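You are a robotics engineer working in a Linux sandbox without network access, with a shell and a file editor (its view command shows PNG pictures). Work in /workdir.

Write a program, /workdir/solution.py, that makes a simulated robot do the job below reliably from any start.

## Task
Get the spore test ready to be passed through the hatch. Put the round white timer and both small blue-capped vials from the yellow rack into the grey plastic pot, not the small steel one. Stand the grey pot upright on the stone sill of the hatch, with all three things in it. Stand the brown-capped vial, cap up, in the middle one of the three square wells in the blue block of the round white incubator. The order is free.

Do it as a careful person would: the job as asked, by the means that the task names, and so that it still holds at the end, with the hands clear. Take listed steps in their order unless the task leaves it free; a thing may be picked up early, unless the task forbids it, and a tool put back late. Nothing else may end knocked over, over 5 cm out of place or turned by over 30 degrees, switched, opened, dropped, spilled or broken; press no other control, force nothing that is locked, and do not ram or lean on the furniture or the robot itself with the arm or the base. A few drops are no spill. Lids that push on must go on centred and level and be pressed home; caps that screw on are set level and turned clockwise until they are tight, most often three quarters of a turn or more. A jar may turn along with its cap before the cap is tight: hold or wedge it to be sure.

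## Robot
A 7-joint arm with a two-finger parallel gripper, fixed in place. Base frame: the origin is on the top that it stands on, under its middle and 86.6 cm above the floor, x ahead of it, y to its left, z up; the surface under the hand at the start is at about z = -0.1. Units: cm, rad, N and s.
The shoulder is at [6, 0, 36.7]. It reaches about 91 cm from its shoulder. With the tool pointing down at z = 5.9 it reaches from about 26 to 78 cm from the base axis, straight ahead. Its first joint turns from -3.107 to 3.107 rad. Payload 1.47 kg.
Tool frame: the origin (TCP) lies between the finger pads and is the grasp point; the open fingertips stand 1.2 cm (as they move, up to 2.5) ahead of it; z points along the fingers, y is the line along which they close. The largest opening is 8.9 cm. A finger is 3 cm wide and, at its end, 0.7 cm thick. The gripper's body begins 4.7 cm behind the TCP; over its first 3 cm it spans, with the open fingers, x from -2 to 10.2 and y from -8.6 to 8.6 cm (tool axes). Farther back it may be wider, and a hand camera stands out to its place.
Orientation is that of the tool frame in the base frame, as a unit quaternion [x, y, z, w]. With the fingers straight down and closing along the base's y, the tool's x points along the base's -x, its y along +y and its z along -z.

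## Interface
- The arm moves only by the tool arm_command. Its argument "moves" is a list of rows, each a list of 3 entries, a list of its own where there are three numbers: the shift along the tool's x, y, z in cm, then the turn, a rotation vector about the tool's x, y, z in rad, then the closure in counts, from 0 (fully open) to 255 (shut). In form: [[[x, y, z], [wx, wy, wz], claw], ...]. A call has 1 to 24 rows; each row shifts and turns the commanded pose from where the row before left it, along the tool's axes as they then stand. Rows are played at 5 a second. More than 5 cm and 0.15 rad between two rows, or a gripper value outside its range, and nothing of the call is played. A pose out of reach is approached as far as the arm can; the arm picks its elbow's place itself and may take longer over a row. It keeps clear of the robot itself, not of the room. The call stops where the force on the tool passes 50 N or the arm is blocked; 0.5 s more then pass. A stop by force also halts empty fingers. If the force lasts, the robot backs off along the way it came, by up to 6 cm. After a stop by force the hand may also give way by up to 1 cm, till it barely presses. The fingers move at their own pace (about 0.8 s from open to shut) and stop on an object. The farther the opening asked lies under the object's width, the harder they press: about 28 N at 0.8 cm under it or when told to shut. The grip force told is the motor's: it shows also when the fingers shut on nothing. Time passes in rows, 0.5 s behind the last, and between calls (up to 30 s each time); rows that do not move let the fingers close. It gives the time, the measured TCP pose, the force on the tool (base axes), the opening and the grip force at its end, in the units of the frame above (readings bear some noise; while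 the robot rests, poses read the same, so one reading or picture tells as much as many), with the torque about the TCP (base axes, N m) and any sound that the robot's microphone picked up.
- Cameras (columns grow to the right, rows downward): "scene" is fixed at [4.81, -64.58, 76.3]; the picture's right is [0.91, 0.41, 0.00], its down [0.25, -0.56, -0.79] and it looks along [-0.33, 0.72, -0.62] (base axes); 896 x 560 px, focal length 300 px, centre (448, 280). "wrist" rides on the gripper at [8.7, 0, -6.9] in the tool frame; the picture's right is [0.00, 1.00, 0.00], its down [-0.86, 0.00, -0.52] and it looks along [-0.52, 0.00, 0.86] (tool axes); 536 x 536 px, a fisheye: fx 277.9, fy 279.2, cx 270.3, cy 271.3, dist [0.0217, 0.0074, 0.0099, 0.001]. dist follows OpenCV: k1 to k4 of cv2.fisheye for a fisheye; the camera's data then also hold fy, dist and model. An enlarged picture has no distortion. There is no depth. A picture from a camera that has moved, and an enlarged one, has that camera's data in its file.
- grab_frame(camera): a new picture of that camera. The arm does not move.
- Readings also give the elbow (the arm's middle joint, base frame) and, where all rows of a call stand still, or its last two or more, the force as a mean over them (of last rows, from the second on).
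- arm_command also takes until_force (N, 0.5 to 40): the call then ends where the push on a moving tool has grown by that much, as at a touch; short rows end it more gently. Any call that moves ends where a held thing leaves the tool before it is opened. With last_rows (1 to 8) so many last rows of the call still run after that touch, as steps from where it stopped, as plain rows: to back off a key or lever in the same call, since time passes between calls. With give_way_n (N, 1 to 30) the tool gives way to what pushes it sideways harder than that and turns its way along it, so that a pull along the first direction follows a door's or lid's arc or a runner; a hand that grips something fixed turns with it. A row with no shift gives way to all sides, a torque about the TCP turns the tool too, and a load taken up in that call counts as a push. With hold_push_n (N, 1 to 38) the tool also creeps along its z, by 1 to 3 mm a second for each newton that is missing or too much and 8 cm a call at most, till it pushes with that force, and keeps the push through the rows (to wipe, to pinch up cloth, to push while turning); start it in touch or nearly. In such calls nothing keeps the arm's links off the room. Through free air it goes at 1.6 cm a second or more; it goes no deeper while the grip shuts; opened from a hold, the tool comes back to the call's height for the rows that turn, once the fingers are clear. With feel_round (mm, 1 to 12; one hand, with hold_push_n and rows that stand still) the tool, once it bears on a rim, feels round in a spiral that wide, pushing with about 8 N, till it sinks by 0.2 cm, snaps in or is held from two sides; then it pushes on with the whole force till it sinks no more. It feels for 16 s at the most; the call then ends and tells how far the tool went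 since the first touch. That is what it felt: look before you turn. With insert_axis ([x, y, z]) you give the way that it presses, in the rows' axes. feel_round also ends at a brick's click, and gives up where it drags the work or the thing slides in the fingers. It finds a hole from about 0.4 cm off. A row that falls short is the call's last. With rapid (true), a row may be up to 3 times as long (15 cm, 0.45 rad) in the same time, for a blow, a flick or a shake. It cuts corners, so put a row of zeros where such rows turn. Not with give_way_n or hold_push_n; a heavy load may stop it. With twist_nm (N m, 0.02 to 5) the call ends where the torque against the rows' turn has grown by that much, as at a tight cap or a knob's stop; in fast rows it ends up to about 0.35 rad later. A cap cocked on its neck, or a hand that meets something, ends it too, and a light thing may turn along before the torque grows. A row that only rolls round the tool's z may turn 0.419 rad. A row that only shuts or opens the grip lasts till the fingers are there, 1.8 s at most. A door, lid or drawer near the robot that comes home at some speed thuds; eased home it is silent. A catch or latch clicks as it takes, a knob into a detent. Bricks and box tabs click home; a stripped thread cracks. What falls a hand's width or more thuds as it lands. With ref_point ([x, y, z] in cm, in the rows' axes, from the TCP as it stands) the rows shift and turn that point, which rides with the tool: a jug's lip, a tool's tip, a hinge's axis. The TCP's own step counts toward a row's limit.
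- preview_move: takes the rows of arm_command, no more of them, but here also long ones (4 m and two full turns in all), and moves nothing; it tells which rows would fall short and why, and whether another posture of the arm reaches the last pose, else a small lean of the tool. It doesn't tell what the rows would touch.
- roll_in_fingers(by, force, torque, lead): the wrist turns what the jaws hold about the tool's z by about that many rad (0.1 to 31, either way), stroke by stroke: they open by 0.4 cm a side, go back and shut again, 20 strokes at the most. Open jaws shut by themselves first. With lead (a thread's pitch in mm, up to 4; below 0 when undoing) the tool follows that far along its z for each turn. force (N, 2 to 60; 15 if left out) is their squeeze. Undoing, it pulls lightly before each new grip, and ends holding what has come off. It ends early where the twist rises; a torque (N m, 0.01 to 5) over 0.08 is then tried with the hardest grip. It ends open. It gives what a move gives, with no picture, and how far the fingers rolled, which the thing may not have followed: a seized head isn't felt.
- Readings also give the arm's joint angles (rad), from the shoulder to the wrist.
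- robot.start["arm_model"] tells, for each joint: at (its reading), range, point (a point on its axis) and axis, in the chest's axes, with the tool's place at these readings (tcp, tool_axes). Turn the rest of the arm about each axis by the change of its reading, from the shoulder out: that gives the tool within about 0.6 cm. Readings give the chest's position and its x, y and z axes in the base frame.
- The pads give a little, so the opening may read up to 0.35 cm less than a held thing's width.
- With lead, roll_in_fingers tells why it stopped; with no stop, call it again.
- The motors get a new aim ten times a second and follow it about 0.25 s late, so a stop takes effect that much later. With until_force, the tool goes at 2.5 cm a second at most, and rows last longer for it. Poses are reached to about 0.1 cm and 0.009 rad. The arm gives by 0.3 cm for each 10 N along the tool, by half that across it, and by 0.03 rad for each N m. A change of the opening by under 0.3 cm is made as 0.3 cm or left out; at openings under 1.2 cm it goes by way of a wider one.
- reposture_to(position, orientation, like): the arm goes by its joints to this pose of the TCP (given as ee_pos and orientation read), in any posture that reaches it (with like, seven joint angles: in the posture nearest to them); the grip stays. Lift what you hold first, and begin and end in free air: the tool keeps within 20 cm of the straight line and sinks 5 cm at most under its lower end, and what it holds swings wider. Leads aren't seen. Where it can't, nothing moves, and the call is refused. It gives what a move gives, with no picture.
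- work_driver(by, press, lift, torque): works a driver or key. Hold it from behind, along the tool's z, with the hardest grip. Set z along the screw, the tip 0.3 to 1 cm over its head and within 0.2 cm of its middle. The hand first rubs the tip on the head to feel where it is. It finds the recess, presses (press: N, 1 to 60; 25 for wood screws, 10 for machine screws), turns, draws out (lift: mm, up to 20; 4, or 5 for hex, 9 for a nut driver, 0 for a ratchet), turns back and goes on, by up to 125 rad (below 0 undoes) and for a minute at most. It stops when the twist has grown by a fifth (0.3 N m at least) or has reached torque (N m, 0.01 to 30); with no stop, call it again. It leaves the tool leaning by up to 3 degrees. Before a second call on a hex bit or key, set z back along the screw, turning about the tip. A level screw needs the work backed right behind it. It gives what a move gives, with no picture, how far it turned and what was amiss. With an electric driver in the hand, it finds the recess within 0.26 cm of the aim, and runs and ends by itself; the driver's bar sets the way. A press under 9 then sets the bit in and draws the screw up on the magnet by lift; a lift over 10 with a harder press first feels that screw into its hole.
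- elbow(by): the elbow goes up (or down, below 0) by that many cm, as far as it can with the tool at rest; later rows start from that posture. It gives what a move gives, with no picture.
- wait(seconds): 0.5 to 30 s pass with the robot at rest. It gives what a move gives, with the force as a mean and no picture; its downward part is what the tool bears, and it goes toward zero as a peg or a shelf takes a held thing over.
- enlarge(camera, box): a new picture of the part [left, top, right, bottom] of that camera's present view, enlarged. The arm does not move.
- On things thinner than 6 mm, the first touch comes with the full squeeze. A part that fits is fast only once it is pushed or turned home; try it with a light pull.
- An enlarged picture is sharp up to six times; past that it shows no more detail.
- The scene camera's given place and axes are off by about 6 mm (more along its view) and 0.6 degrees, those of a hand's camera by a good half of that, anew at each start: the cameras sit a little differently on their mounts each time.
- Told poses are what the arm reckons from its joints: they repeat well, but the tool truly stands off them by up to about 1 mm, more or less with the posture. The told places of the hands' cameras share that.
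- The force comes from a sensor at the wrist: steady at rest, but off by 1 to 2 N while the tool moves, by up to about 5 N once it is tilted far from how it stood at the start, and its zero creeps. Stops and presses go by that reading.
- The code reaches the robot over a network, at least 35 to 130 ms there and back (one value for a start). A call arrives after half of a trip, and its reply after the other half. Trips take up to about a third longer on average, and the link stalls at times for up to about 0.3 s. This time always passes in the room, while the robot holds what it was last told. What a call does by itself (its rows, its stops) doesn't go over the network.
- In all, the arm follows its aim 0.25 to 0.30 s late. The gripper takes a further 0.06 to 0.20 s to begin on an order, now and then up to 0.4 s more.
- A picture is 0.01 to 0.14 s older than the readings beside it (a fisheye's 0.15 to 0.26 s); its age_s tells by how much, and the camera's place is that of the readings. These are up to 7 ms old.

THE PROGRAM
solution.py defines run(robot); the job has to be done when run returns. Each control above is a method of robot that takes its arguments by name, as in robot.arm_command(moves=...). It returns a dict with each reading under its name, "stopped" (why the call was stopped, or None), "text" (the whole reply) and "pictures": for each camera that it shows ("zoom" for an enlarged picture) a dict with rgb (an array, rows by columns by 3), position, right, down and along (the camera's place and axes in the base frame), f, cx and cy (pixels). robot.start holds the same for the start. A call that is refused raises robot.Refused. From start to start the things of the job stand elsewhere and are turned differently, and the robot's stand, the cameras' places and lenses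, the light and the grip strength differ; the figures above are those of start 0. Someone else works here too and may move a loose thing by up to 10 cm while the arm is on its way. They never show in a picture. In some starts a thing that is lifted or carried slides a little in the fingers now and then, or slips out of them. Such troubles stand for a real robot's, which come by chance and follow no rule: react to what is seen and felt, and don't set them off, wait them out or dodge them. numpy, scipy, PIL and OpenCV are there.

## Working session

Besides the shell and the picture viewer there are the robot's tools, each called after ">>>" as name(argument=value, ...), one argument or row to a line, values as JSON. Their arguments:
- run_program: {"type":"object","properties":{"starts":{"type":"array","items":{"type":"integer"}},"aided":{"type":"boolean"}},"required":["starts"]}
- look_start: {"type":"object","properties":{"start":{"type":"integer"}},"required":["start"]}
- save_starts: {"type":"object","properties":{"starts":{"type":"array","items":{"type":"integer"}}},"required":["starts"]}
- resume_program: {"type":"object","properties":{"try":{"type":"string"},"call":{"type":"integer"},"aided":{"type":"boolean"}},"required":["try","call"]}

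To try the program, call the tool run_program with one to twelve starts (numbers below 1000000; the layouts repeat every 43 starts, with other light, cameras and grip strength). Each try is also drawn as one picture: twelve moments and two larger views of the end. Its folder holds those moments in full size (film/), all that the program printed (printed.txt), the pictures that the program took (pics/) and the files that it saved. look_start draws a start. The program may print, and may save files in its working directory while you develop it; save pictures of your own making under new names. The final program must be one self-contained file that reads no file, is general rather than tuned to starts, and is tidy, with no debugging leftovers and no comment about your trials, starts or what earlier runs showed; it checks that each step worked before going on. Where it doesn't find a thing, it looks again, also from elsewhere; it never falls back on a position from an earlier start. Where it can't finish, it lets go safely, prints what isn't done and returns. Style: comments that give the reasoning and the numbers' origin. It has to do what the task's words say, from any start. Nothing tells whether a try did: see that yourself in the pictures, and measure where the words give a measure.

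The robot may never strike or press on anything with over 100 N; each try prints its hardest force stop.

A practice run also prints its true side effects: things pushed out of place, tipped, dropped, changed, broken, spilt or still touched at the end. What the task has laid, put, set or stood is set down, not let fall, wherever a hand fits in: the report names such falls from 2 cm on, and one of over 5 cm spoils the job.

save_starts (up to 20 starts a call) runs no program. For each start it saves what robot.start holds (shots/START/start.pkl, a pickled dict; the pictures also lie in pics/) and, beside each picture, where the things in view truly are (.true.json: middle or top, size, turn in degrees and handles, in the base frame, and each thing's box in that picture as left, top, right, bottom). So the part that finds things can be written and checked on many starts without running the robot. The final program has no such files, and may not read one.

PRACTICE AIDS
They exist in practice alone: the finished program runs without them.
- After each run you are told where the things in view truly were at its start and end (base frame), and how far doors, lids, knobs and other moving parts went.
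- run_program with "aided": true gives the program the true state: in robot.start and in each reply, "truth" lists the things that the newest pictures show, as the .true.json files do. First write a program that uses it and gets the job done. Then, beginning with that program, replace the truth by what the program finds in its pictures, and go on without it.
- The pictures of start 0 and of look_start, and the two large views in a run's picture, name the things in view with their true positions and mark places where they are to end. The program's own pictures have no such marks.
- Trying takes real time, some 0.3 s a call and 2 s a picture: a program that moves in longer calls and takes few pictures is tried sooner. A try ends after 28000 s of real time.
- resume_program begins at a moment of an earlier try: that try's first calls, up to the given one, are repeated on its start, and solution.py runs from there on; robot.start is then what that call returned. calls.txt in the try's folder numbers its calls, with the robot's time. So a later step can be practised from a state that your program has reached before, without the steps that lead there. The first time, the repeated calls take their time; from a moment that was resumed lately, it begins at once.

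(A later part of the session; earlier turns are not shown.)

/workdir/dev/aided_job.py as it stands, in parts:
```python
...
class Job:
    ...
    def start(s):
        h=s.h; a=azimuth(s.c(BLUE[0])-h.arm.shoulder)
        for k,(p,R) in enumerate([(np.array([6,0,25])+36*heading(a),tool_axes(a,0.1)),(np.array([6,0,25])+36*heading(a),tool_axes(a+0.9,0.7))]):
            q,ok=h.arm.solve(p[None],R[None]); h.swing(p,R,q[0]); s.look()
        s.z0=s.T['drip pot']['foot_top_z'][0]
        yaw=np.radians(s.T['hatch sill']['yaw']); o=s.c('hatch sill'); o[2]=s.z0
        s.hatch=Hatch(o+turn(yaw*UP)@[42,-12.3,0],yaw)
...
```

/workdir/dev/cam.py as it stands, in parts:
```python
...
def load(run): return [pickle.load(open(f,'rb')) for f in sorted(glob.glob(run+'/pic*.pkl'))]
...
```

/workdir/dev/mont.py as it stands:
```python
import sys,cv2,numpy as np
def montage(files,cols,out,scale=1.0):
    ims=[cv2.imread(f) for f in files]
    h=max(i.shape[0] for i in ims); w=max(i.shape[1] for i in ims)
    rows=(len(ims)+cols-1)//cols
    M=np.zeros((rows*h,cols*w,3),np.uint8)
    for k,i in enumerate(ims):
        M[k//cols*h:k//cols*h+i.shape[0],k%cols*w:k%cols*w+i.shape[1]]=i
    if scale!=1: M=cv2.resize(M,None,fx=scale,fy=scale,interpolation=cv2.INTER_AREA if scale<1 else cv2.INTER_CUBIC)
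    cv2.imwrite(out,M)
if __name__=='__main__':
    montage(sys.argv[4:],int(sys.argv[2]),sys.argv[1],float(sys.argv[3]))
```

View /workdir/start0/pics/000_scene.png

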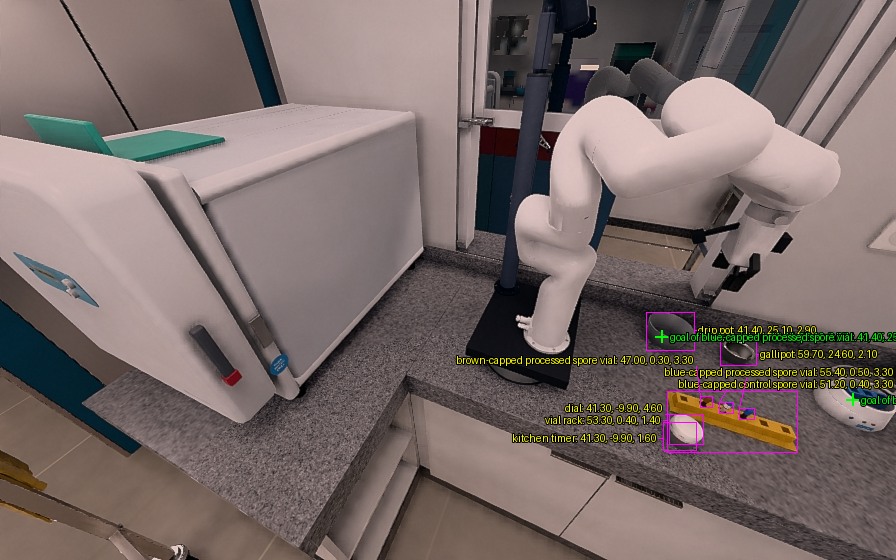

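View /workdir/start0/pics/000_wrist.png

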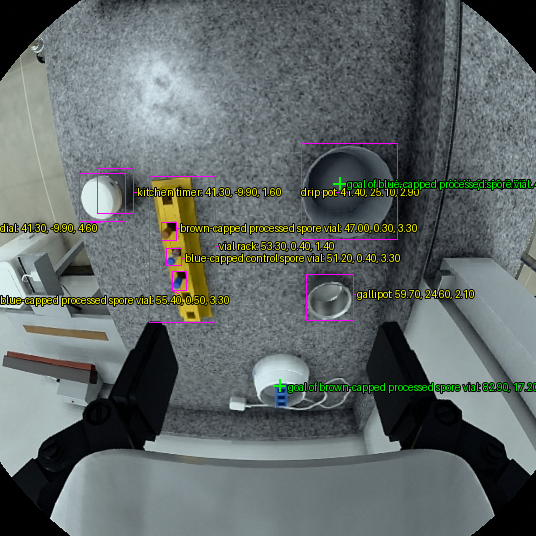

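```bash
cd /workdir; grep -H -E "MOVED|left the tool|TROUBLE" runs/010_start*/printed.txt | cut -c1-200; cat runs/010_start1/printed.txt | cut -c1-220 | head -60; ls runs/010_start1 runs/010_start1/pics | head -60
```

```text
runs/010_start0/printed.txt:   [arm_command] t=79.6 stopped in row 7: the held thing left the tool; the commanded pose is now the measured one [-0.4, -0.2, 0.2] []
runs/010_start0/printed.txt:TROUBLE kitchen timer stopped in row 7: the held thing left the tool; the commanded pose is now the measured one
runs/010_start0/printed.txt:TROUBLE kitchen timer no pose put kitchen timer
runs/010_start0/printed.txt:TROUBLE kitchen timer no pose put kitchen timer
runs/010_start0/printed.txt:TROUBLE kitchen timer no pose put kitchen timer
runs/010_start1/printed.txt:TROUBLE kitchen timer no pose put kitchen timer
runs/010_start1/printed.txt:TROUBLE kitchen timer no pose put kitchen timer
runs/010_start1/printed.txt:TROUBLE kitchen timer no pose put kitchen timer
runs/010_start1/printed.txt:TROUBLE kitchen timer no pose put kitchen timer
runs/010_start1/printed.txt:TROUBLE blue-capped processed spore vial no pose put blue-capped processed spore vial
runs/010_start1/printed.txt:TROUBLE blue-capped processed spore vial no pose put blue-capped processed spore vial
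runs/010_start2/printed.txt:TROUBLE kitchen timer no pose put kitchen timer
runs/010_start2/printed.txt:TROUBLE kitchen timer no pose put kitchen timer
runs/010_start2/printed.txt:TROUBLE kitchen timer no pose put kitchen timer
runs/010_start2/printed.txt:TROUBLE kitchen timer no pose put kitchen timer
runs/010_start3/printed.txt:TROUBLE kitchen timer no pose put kitchen timer
runs/010_start3/printed.txt:TROUBLE kitchen timer no pose put kitchen timer
runs/010_start3/printed.txt:TROUBLE kitchen timer no pose put kitchen timer
runs/010_start3/printed.txt:TROUBLE kitchen timer no pose put kitchen timer
runs/010_start3/printed.txt:TROUBLE blue-capped control spore vial no pose put blue-capped control spore vial
runs/010_start3/printed.txt:TROUBLE blue-capped control spore vial no pose put blue-capped control spore vial
runs/010_start3/printed.txt:TROUBLE blue-capped control spore vial no pose put blue-capped control spore vial
runs/010_start3/printed.txt:TROUBLE blue-capped processed spore vial no pose put blue-capped processed spore vial
runs/010_start3/printed.txt:TROUBLE blue-capped processed spore vial no pose put blue-capped processed spore vial
runs/010_start3/printed.txt:TROUBLE blue-capped processed spore vial no pose put blue-capped processed spore vial
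runs/010_start4/printed.txt:TROUBLE kitchen timer no pose put kitchen timer
runs/010_start4/printed.txt:TROUBLE kitchen timer no pose put kitchen timer
runs/010_start4/printed.txt:TROUBLE kitchen timer no pose put kitchen timer
runs/010_start4/printed.txt:TROUBLE blue-capped processed spore vial no pose put blue-capped processed spore vial
runs/010_start4/printed.txt:TROUBLE blue-capped processed spore vial no pose put blue-capped processed spore vial
runs/010_start4/printed.txt:TROUBLE blue-capped processed spore vial no pose put blue-capped processed spore vial
runs/010_start5/printed.txt:TROUBLE kitchen timer no pose put kitchen timer
runs/010_start5/printed.txt:TROUBLE kitchen timer no pose put kitchen timer
runs/010_start5/printed.txt:TROUBLE kitchen timer no pose put kitchen timer
runs/010_start5/printed.txt:TROUBLE kitchen timer no pose put kitchen timer
runs/010_start5/printed.txt:TROUBLE blue-capped processed spore vial no pose put blue-capped processed spore vial
runs/010_start5/printed.txt:TROUBLE blue-capped processed spore vial no pose put blue-capped processed spore vial
runs/010_start5/printed.txt:TROUBLE blue-capped processed spore vial no pose put blue-capped processed spore vial
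runs/010_start5/printed.txt:TROUBLE blue-capped processed spore vial no pose put blue-capped processed spore vial
  plan brown-capped processed spore vial score 1.00 n ok 99 q [-1.06  0.41 -0.    2.88  0.   -0.85  0.  ]
lifted t 21.7 p [ 25.8  -35.6   13.52] F [-0.24, -0.02, -0.15] op 1.2 16.5 rel [-1.35  0.    3.21] c [26.3, -36.5, 10.2] tilt 0
  plan put brown-capped processed spore vial score 1.00 n ok 18 q [-0.68  0.93 -0.08  1.53 -0.09 -0.02  0.19]
carried t 26.8 p [ 62.18 -51.06  14.12] F [-0.37, -0.09, -0.05] op 1.2 15.9 rel [-1.41  0.07  3.16] c [62.8, -51.8, 10.8] tilt 0
  touch at dz 0.07 True
down t 32.4 p [ 62.14 -51.02   9.99] F [-0.38, -0.15, 0.57] op 1.15 17.0 rel [-1.29 -0.02  3.22] c [62.9, -51.8, 6.7] tilt 1
left t 37.3 p [ 62.14 -51.02  15.99] F [-0.32, 0.11, 0.03] op 2.16 0.0 rel [-5.22  0.05  7.75] c [62.8, -51.8, 6.7] tilt 0
  plan drip pot score 1.00 n ok 71 q [-0.24  0.09  0.    2.58  0.01  0.69 -1.55]
lifted t 53.5 p [36.07 -7.15 14.85] F [0.19, -0.06, -0.74] op 0.8 27.6 rel [-0.26 -5.07  3.95] c [30.4, -5.9, 12.1] tilt 1
  plan put drip pot score 1.00 n ok 23 q [0.21 0.03 0.   2.7  0.05 0.19 1.47]
carried t 59.8 p [44.85  8.28 15.15] F [-0.11, -0.03, -0.91] op 0.8 28.4 rel [-0.22 -5.07  3.95] c [50.4, 10.0, 12.4] tilt 1
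  touch at dz -0.07 True
down t 64.3 p [44.87  8.29 13.58] F [-0.2, 0.25, 0.3] op 0.8 28.4 rel [-0.23 -4.96  3.94] c [50.3, 10.0, 10.8] tilt 1
left t 68.2 p [43.84  7.99 18.46] F [0.05, 0.09, -0.15] op 1.99 0.2 rel [-0.23 -4.94  9.03] c [50.3, 10.0, 10.7] tilt 0
  plan kitchen timer score 1.00 n ok 85 q [-1.45  0.24 -0.    2.45 -0.    0.46  0.12]
lifted t 82.9 p [ 10.9  -41.4   11.96] F [0.18, -0.02, -1.95] op 6.19 27.5 rel [0.   0.   2.36] c [10.9, -41.4, 9.6] tilt 0
  plan put kitchen timer score -0.81 n ok 0 q [ 0.21  0.12 -0.    2.32 -0.    0.71 -0.31]
TROUBLE kitchen timer no pose put kitchen timer
  now [10.5, -41.5, 1.6] 0 hand [ 10.9  -41.4   11.96]
  plan kitchen timer score 1.00 n ok 86 q [-1.46  0.24 -0.    2.44 -0.    0.46  0.11]
lifted t 100.8 p [ 10.5  -41.5   11.96] F [0.27, 0.07, -1.75] op 6.19 28.2 rel [0.   0.   2.36] c [10.5, -41.5, 9.6] tilt 0
  plan put kitchen timer score -0.81 n ok 0 q [ 0.21  0.12 -0.    2.32 -0.    0.71 -0.31]
TROUBLE kitchen timer no pose put kitchen timer
  now [9.5, -41.3, 1.6] 0 hand [ 10.5  -41.5   11.96]
  plan kitchen timer score 1.00 n ok 86 q [-1.49  0.23 -0.    2.45 -0.    0.45  0.08]
lifted t 118.5 p [  9.5  -41.3   11.96] F [0.18, -0.05, -1.79] op 6.19 27.2 rel [0.   0.   2.36] c [9.5, -41.3, 9.6] tilt 0
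  plan put kitchen timer score -0.81 n ok 0 q [ 0.21  0.12 -0.    2.32 -0.    0.71 -0.31]
TROUBLE kitchen timer no pose put kitchen timer
  now [9.4, -41.3, 1.6] 0 hand [  9.5  -41.3   11.96]
  plan kitchen timer score 1.00 n ok 86 q [-1.49  0.23 -0.    2.46 -0.    0.45  0.08]
lifted t 136.0 p [  9.4  -41.3   11.96] F [0.06, 0.03, -1.79] op 6.15 27.9 rel [0.   0.   2.36] c [9.4, -41.3, 9.6] tilt 0
  plan put kitchen timer score -0.81 n ok 0 q [ 0.21  0.12 -0.    2.32 -0.    0.71 -0.31]
TROUBLE kitchen timer no pose put kitchen timer
  now [9.8, -41.4, 1.6] 0 hand [  9.4  -41.3   11.96]
  plan blue-capped control spore vial score 1.00 n ok 45 q [-1.04  0.24 -0.01  2.56 -0.05  0.04  0.07]
lifted t 152.7 p [ 28.97 -39.19  13.83] F [-0.12, -0.14, -0.08] op 1.2 16.7 rel [-0.67 -0.05  3.48] c [29.2, -39.5, 10.3] tilt 0
  plan put blue-capped control spore vial score 0.35 n ok 2 q [ 0.29 -0.03  0.    2.54 -0.05  0.33  0.09]
carried t 158.2 p [49.4  13.16 21.73] F [-0.04, 0.0, -0.05] op 1.2 16.1 rel [-0.64  0.05  3.39] c [49.8, 13.2, 18.3] tilt 0
  touch at dz 0.09 True
down t 165.6 p [49.43 13.23 14.32] F [-0.07, -0.04, 0.43] op 1.2 17.0 rel [-0.74  0.    3.35] c [49.7, 13.3, 10.9] tilt 0
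left t 169.5 p [49.43 13.23 20.32] F [-0.1, -0.03, -0.09] op 1.68 0.1 rel [-2.54 -0.3   9.08] c [49.6, 13.6, 10.9] tilt 0
  plan blue-capped processed spore vial score 1.00 n ok 46 q [-1.01  0.33 -0.01  2.41 -0.07  0.1   0.11]
lifted t 184.6 p [ 31.87 -42.19  13.83] F [-0.15, -0.08, 0.17] op 1.2 16.2 rel [-0.59 -0.    3.51] c [32.1, -42.6, 10.3] tilt 1
  plan put blue-capped processed spore vial score -0.07 n ok 0 q [ 0.22  0.05  0.    2.44  0.02  0.35 -0.04]
TROUBLE blue-capped processed spore vial no pose put blue-capped processed spore vial
  now [32.0, -42.5, 3.3] 0 hand [ 31.87 -42.19  13.83]
  plan blue-capped processed spore vial score 1.00 n ok 46 q [-1.01  0.33 -0.01  2.42 -0.07  0.1   0.11]
lifted t 201.7 p [ 31.77 -42.09  13.83] F [-0.1, -0.01, 0.04] op 1.2 18.7 rel [-0.54 -0.09  3.53] c [32.1, -42.5, 10.3] tilt 0
  plan put blue-capped processed spore vial score -0.07 n ok 0 q [ 0.22  0.05  0.    2.44  0.02  0.35 -0.04]
TROUBLE blue-capped processed spore vial no pose put blue-capped processed spore vial
  now [23.2, -44.7, 0.4] 88 hand [ 31.77 -42.09  13.83]
runs/010_start1:
calls.txt
film
film.png
pics
printed.txt
solution.py

runs/010_start1/pics:
000_scene.json
000_scene.png
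000_wrist.json
000_wrist.png
003_wrist.json
003_wrist.png
007_wrist.json
007_wrist.png
012_wrist.json
012_wrist.png
014_wrist.json
014_wrist.png
019_wrist.json
019_wrist.png
024_wrist.json
024_wrist.png
029_wrist.json
029_wrist.png
034_wrist.json
034_wrist.png
040_wrist.json
040_wrist.png
042_wrist.json
042_wrist.png
048_wrist.json
048_wrist.png
053_wrist.json
053_wrist.png
058_wrist.json
058_wrist.png
062_wrist.json
062_wrist.png
068_wrist.json
068_wrist.png
070_wrist.json
070_wrist.png
076_wrist.json
076_wrist.png
081_wrist.json
081_wrist.png
082_scene.json
082_scene.png
086_wrist.json
086_wrist.png
089_wrist.json
089_wrist.png
095_wrist.json
095_wrist.png
099_wrist.json
099_wrist.png
100_scene.json
```

View /workdir/runs/010_start1/film.png

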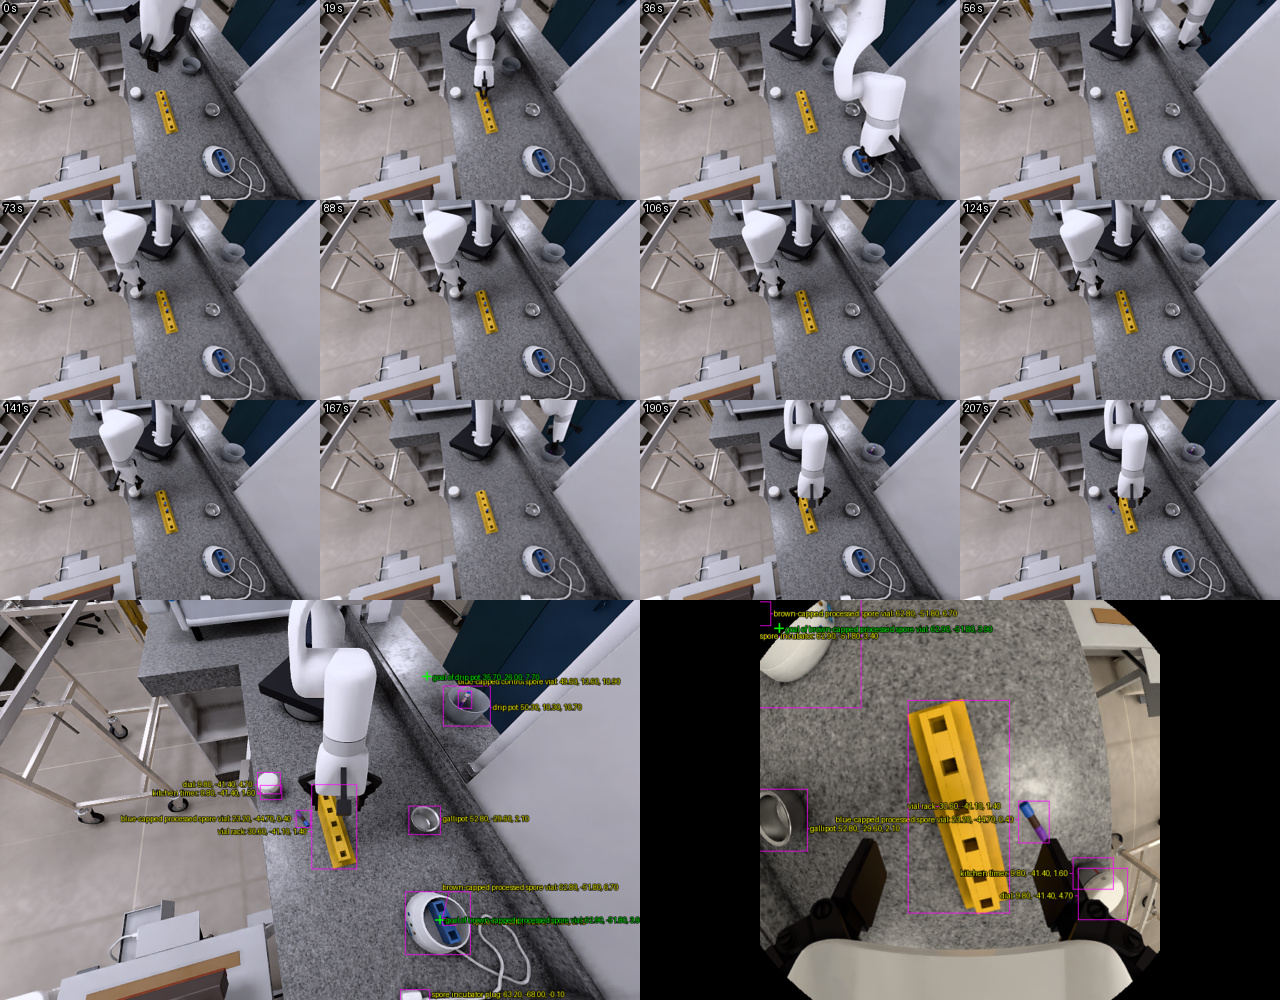

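```bash
cd /workdir; ls runs/005_start0/pics runs/006_start0/pics runs/007_start0/pics runs/008_start6/pics| grep -v json | tr '\n' ' '; python dev/mont.py dev/m1.png 4 0.7 runs/010_start2/pics/{003,007,012,014,019,024,029,034,040,048,053,058}_wrist.png
```

```text
runs/005_start0/pics: 000_scene.png 000_wrist.png  runs/006_start0/pics: 000_scene.png 000_wrist.png 002_wrist.png 005_wrist.png 006_zoom.png 007_zoom.png 009_wrist.png 010_zoom.png 013_wrist.png 015_wrist.png 016_zoom.png 018_wrist.png 019_zoom.png 022_wrist.png 024_wrist.png 028_wrist.png 030_wrist.png 031_zoom.png  runs/007_start0/pics: 000_scene.png 000_wrist.png 003_wrist.png 007_wrist.png 011_wrist.png 014_wrist.png 018_wrist.png 021_wrist.png 022_zoom.png 026_wrist.png 027_zoom.png 030_wrist.png 031_zoom.png 037_wrist.png 038_zoom.png 041_wrist.png 042_zoom.png 047_wrist.png 048_zoom.png 052_wrist.png 053_zoom.png 058_wrist.png 061_wrist.png 064_wrist.png 068_wrist.png 071_wrist.png 072_scene.png  runs/008_start6/pics: 000_scene.png 000_wrist.png 006_zoom.png 008_zoom.png 
```

View /workdir/dev/m1.png

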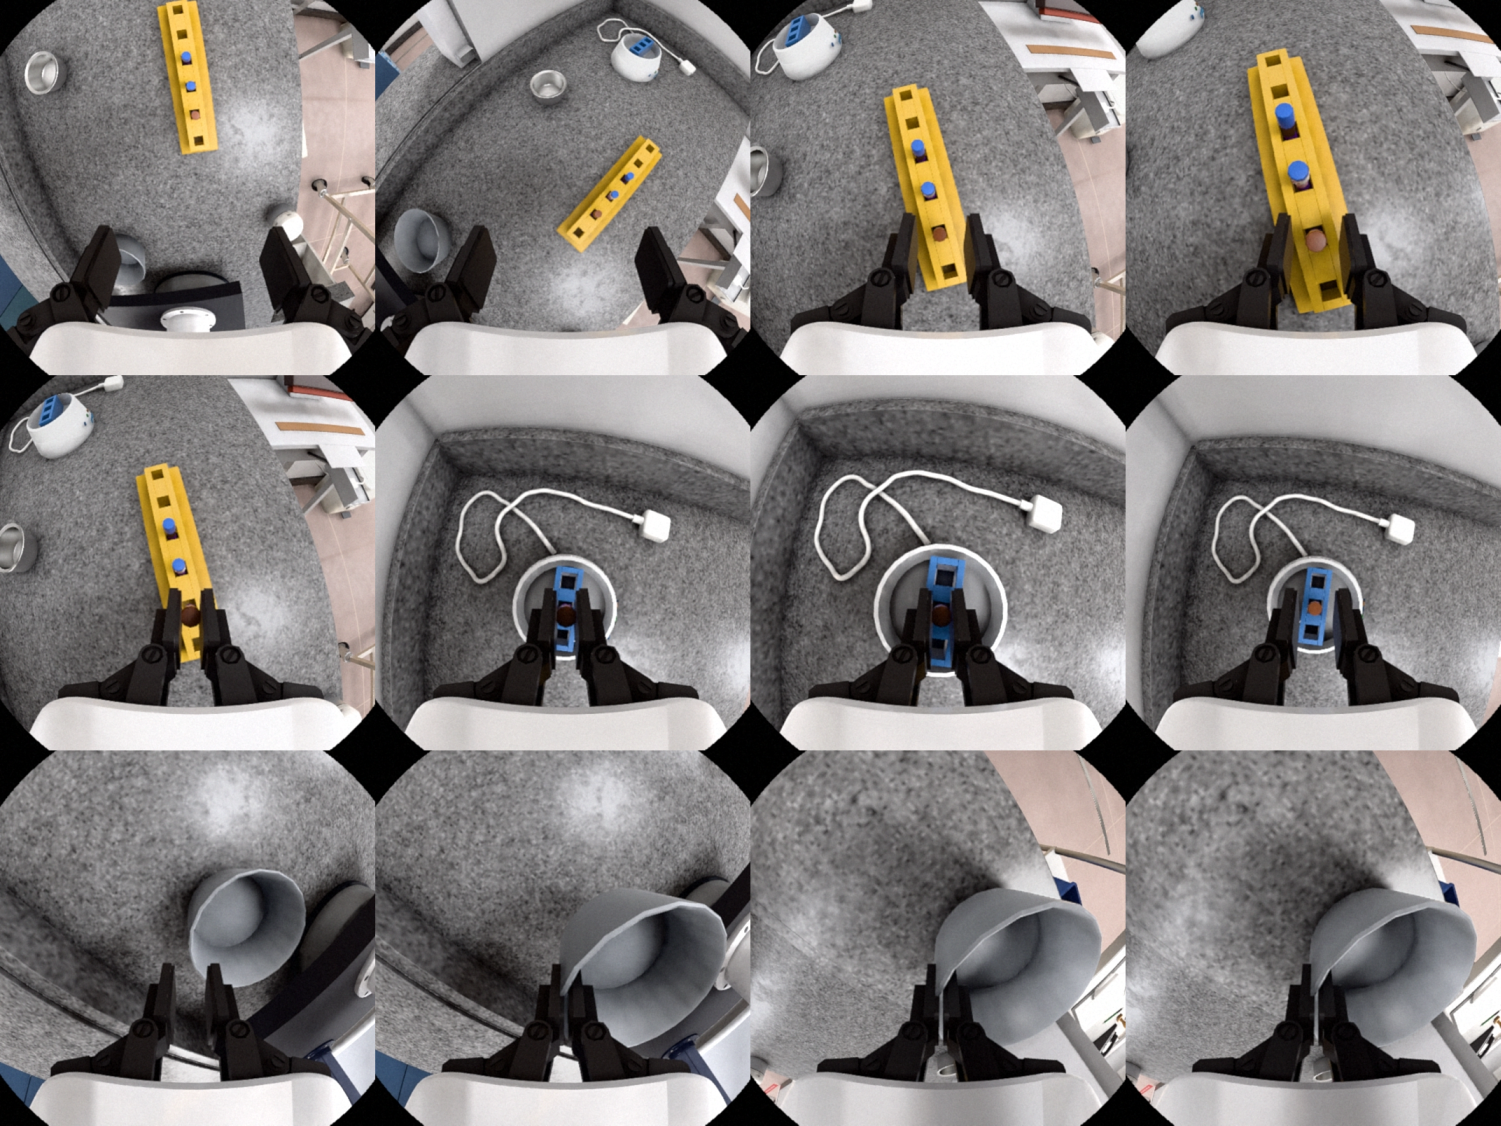

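```bash
cd /workdir; python dev/mont.py dev/m1.png 5 0.58 runs/006_start0/pics/{006,007,010,016,019,031}_zoom.png runs/007_start0/pics/{022,027,031,038,042,048,053}_zoom.png runs/008_start6/pics/{006,008}_zoom.png; cat runs/007_start0/pics/022_zoom.json; cat runs/007_start0/pics/021_wrist.json
```

```text
{"position": [79.13, 16.35, 24.85], "right": [0.2168, -0.9762, -0.002], "down": [-0.9444, -0.2093, -0.2534], "along": [0.2468, 0.0568, -0.9674], "f": 1010.9, "cx": 268.9, "cy": 206.0, "age_s": 0.243}{"position": [79.13, 16.35, 24.85], "right": [0.2168, -0.9762, -0.002], "down": [-0.9445, -0.2093, -0.2533], "along": [0.2468, 0.0568, -0.9674], "f": 277.9, "cx": 270.3, "cy": 271.3, "fy": 279.2, "dist": [0.0217, 0.0074, 0.0099, 0.001], "model": "fisheye", "age_s": 0.236}
```

View /workdir/dev/m1.png

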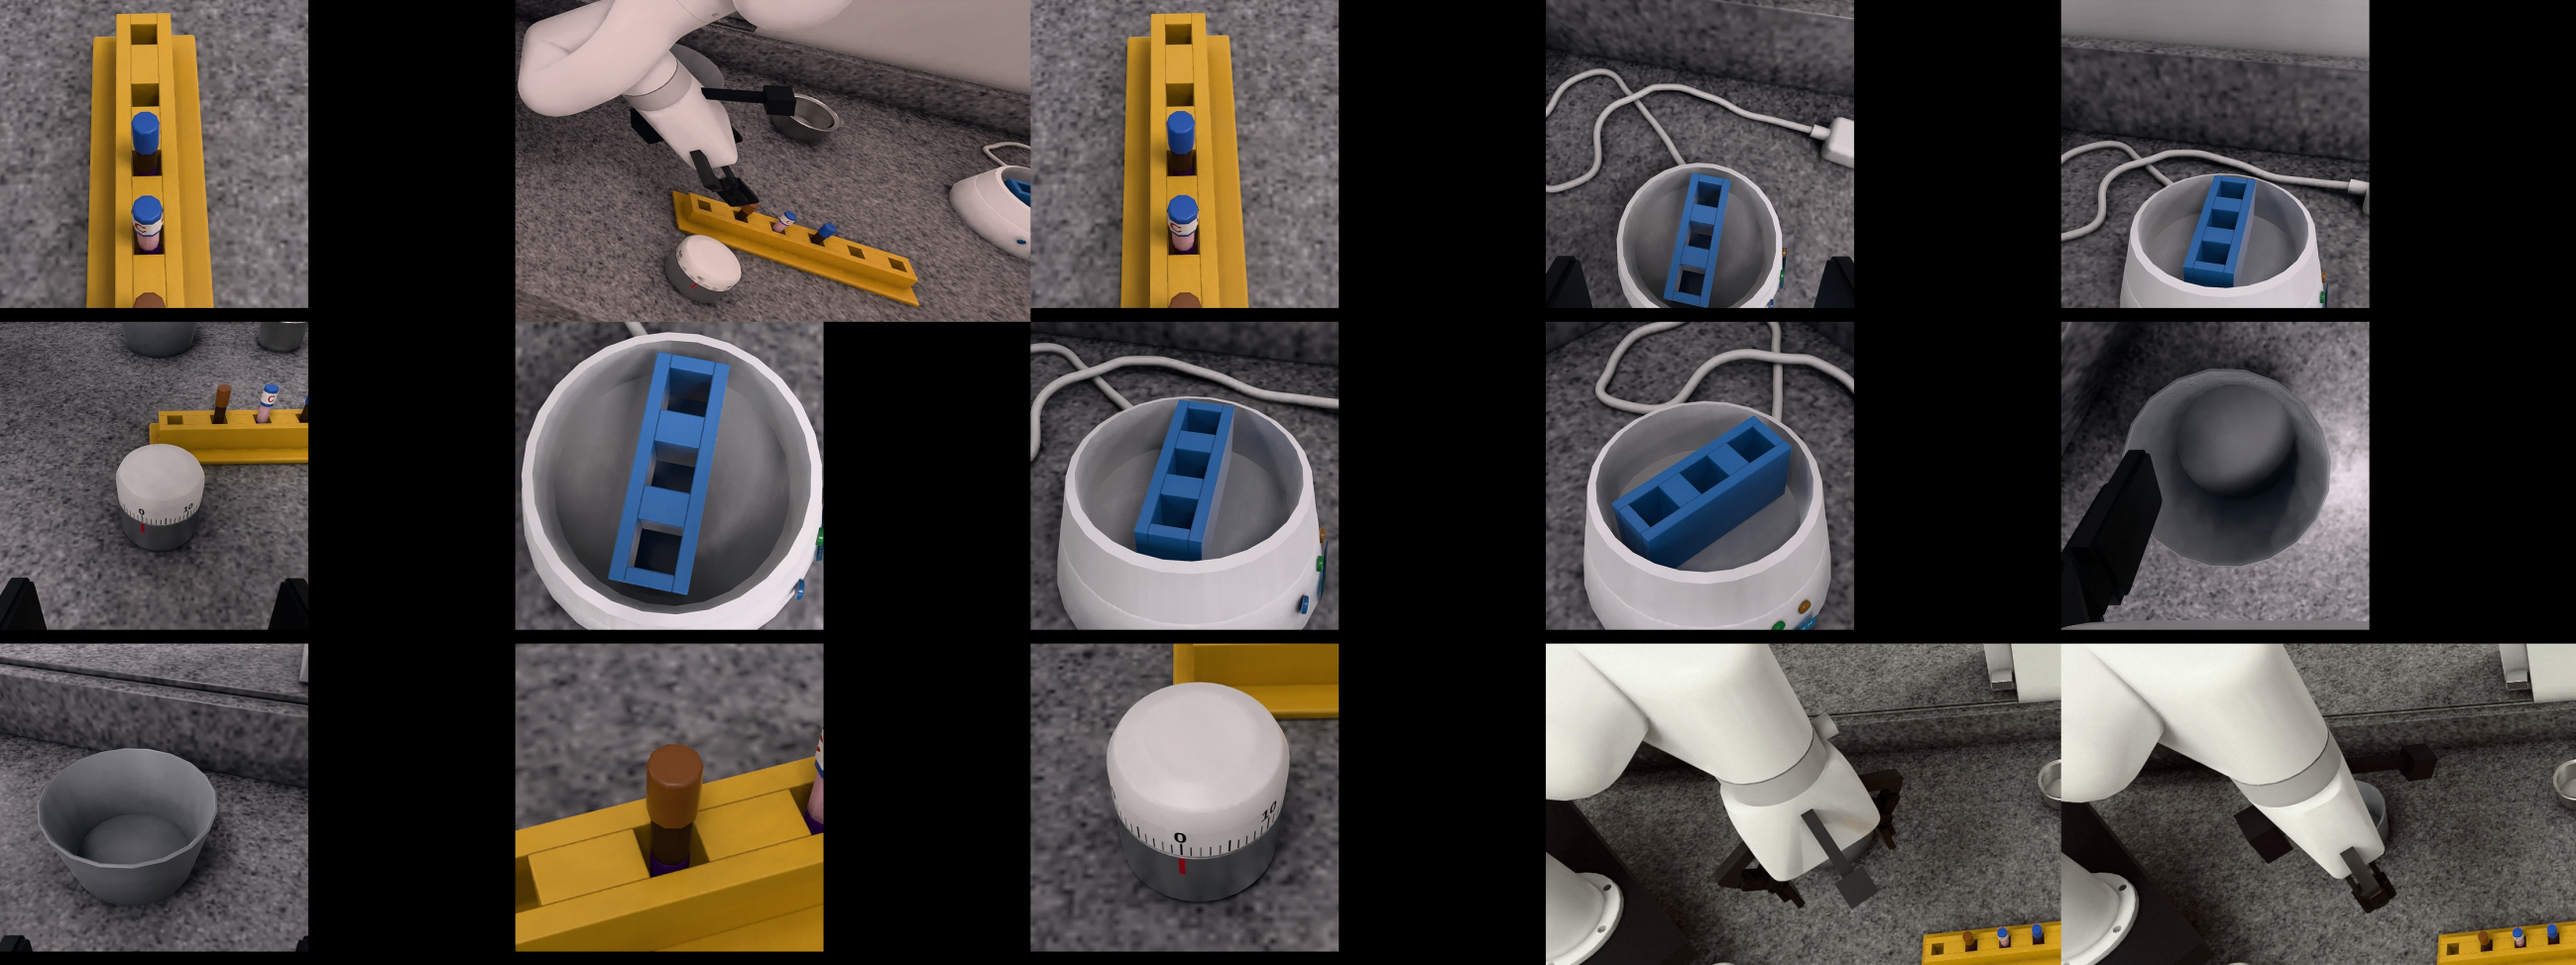

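```bash
cd /workdir; python - <<'E'
import pickle,numpy as np
s=pickle.load(open('shots/0/start.pkl','rb'))
print(s['arm_model']); print({k:v for k,v in s['pictures']['wrist'].items() if k!='rgb'}); print({k:v for k,v in s['pictures']['scene'].items() if k!='rgb'})
for i in (1,2,7,31):
    s=pickle.load(open(f'shots/{i}/start.pkl','rb')); P=s['pictures']['wrist']
    from scipy.spatial.transform import Rotation as R
    T=R.from_quat(s['orientation']).as_matrix()
    print(i,s['ee_pos'],((np.array(P['position'])-s['ee_pos'])@T).round(2),(np.array(P['along'])@T).round(3),P['f'],P['cx'],P['cy'],P['dist'], s['pictures']['scene']['position'])
E
cat runs/010_start2/calls.txt | head -20 | cut -c1-200
```

```text
{'at': [1.29538, -0.42342, -0.79727, 2.32303, -0.32812, 1.14424, -2.45707], 'range': [[-3.05433, 3.05433], [-2.02458, 2.05949], [-3.05433, 3.05433], [-0.05236, 3.15905], [-3.05433, 3.05433], [-1.65806, 3.10669], [-3.05433, 3.05433]], 'point': [[6.0, 0.0, 0.0], [6.0, 0.0, 0.0], [2.73, -11.58, 26.72], [7.25, -9.39, 28.22], [35.35, 10.31, 20.74], [35.35, 10.31, 20.74], [41.23, 15.12, 11.05]], 'axis': [[0.0, 0.0, 1.0], [-0.9623, 0.272, 0.0], [-0.1117, -0.3953, 0.9117], [-0.4949, 0.8177, 0.2939], [0.7055, 0.5756, -0.4134], [-0.632, 0.775, 0.0005], [0.0, 0.0006, -1.0]], 'slides': [False, False, False, False, False, False, False], 'tcp': [41.23, 15.12, -3.93], 'tool_axes': [[-1.0, 0.0003, 0.0], [0.0003, 1.0, 0.0006], [0.0, 0.0006, -1.0]]}
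{'position': array([32.61, 14.97, 39.5 ]), 'right': array([0.    , 1.    , 0.0013]), 'down': array([ 8.559e-01, -8.000e-04,  5.171e-01]), 'along': array([ 0.5171,  0.0011, -0.8559]), 'f': 277.9, 'cx': 270.3, 'cy': 271.3, 'fy': 279.2, 'dist': array([0.0217, 0.0074, 0.0099, 0.001 ]), 'model': 'fisheye', 'age_s': 0.249}
{'position': array([  4.81, -64.58,  76.3 ]), 'right': array([0.9106, 0.4132, 0.    ]), 'down': array([ 0.2546, -0.5609, -0.7877]), 'along': array([-0.3255,  0.7173, -0.616 ]), 'f': 300.3, 'cx': 448.0, 'cy': 280.0, 'age_s': 0.125}
1 [27.37, -41.74, 37.22] [ 8.63 -0.14 -6.79] [-0.517  0.001  0.856] 277.9 270.3 271.3 [0.0217 0.0074 0.0099 0.001 ] [ 39.86 -64.75  60.16]
2 [37.71, 26.84, 36.98] [ 8.66 -0.13 -6.78] [-0.518  0.     0.855] 277.9 270.3 271.3 [0.0217 0.0074 0.0099 0.001 ] [ 22.05 -64.52  59.6 ]
7 [48.75, -1.14, 34.97] [ 8.66 -0.12 -6.75] [-0.517 -0.001  0.856] 277.9 270.3 271.3 [0.0217 0.0074 0.0099 0.001 ] [ 21.94 -64.55  76.01]
31 [26.17, 31.23, 29.51] [ 8.63 -0.13 -6.73] [-0.517  0.002  0.856] 277.9 270.3 271.3 [0.0217 0.0074 0.0099 0.001 ] [  4.99 -49.56  60.4 ]
1 3.7 s reposture_to
2 4.8 s wait
3 5.0 s grab_frame
4 8.1 s reposture_to
5 9.2 s wait
6 9.3 s grab_frame
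7 10.8 s arm_command
8 14.0 s reposture_to
9 15.1 s wait
10 15.2 s grab_frame
11 18.5 s arm_command
12 18.6 s grab_frame
13 24.3 s arm_command
14 26.4 s arm_command
15 27.5 s wait
16 27.6 s grab_frame
17 29.8 s reposture_to
18 31.2 s reposture_to
19 32.3 s wait
20 32.4 s grab_frame
```

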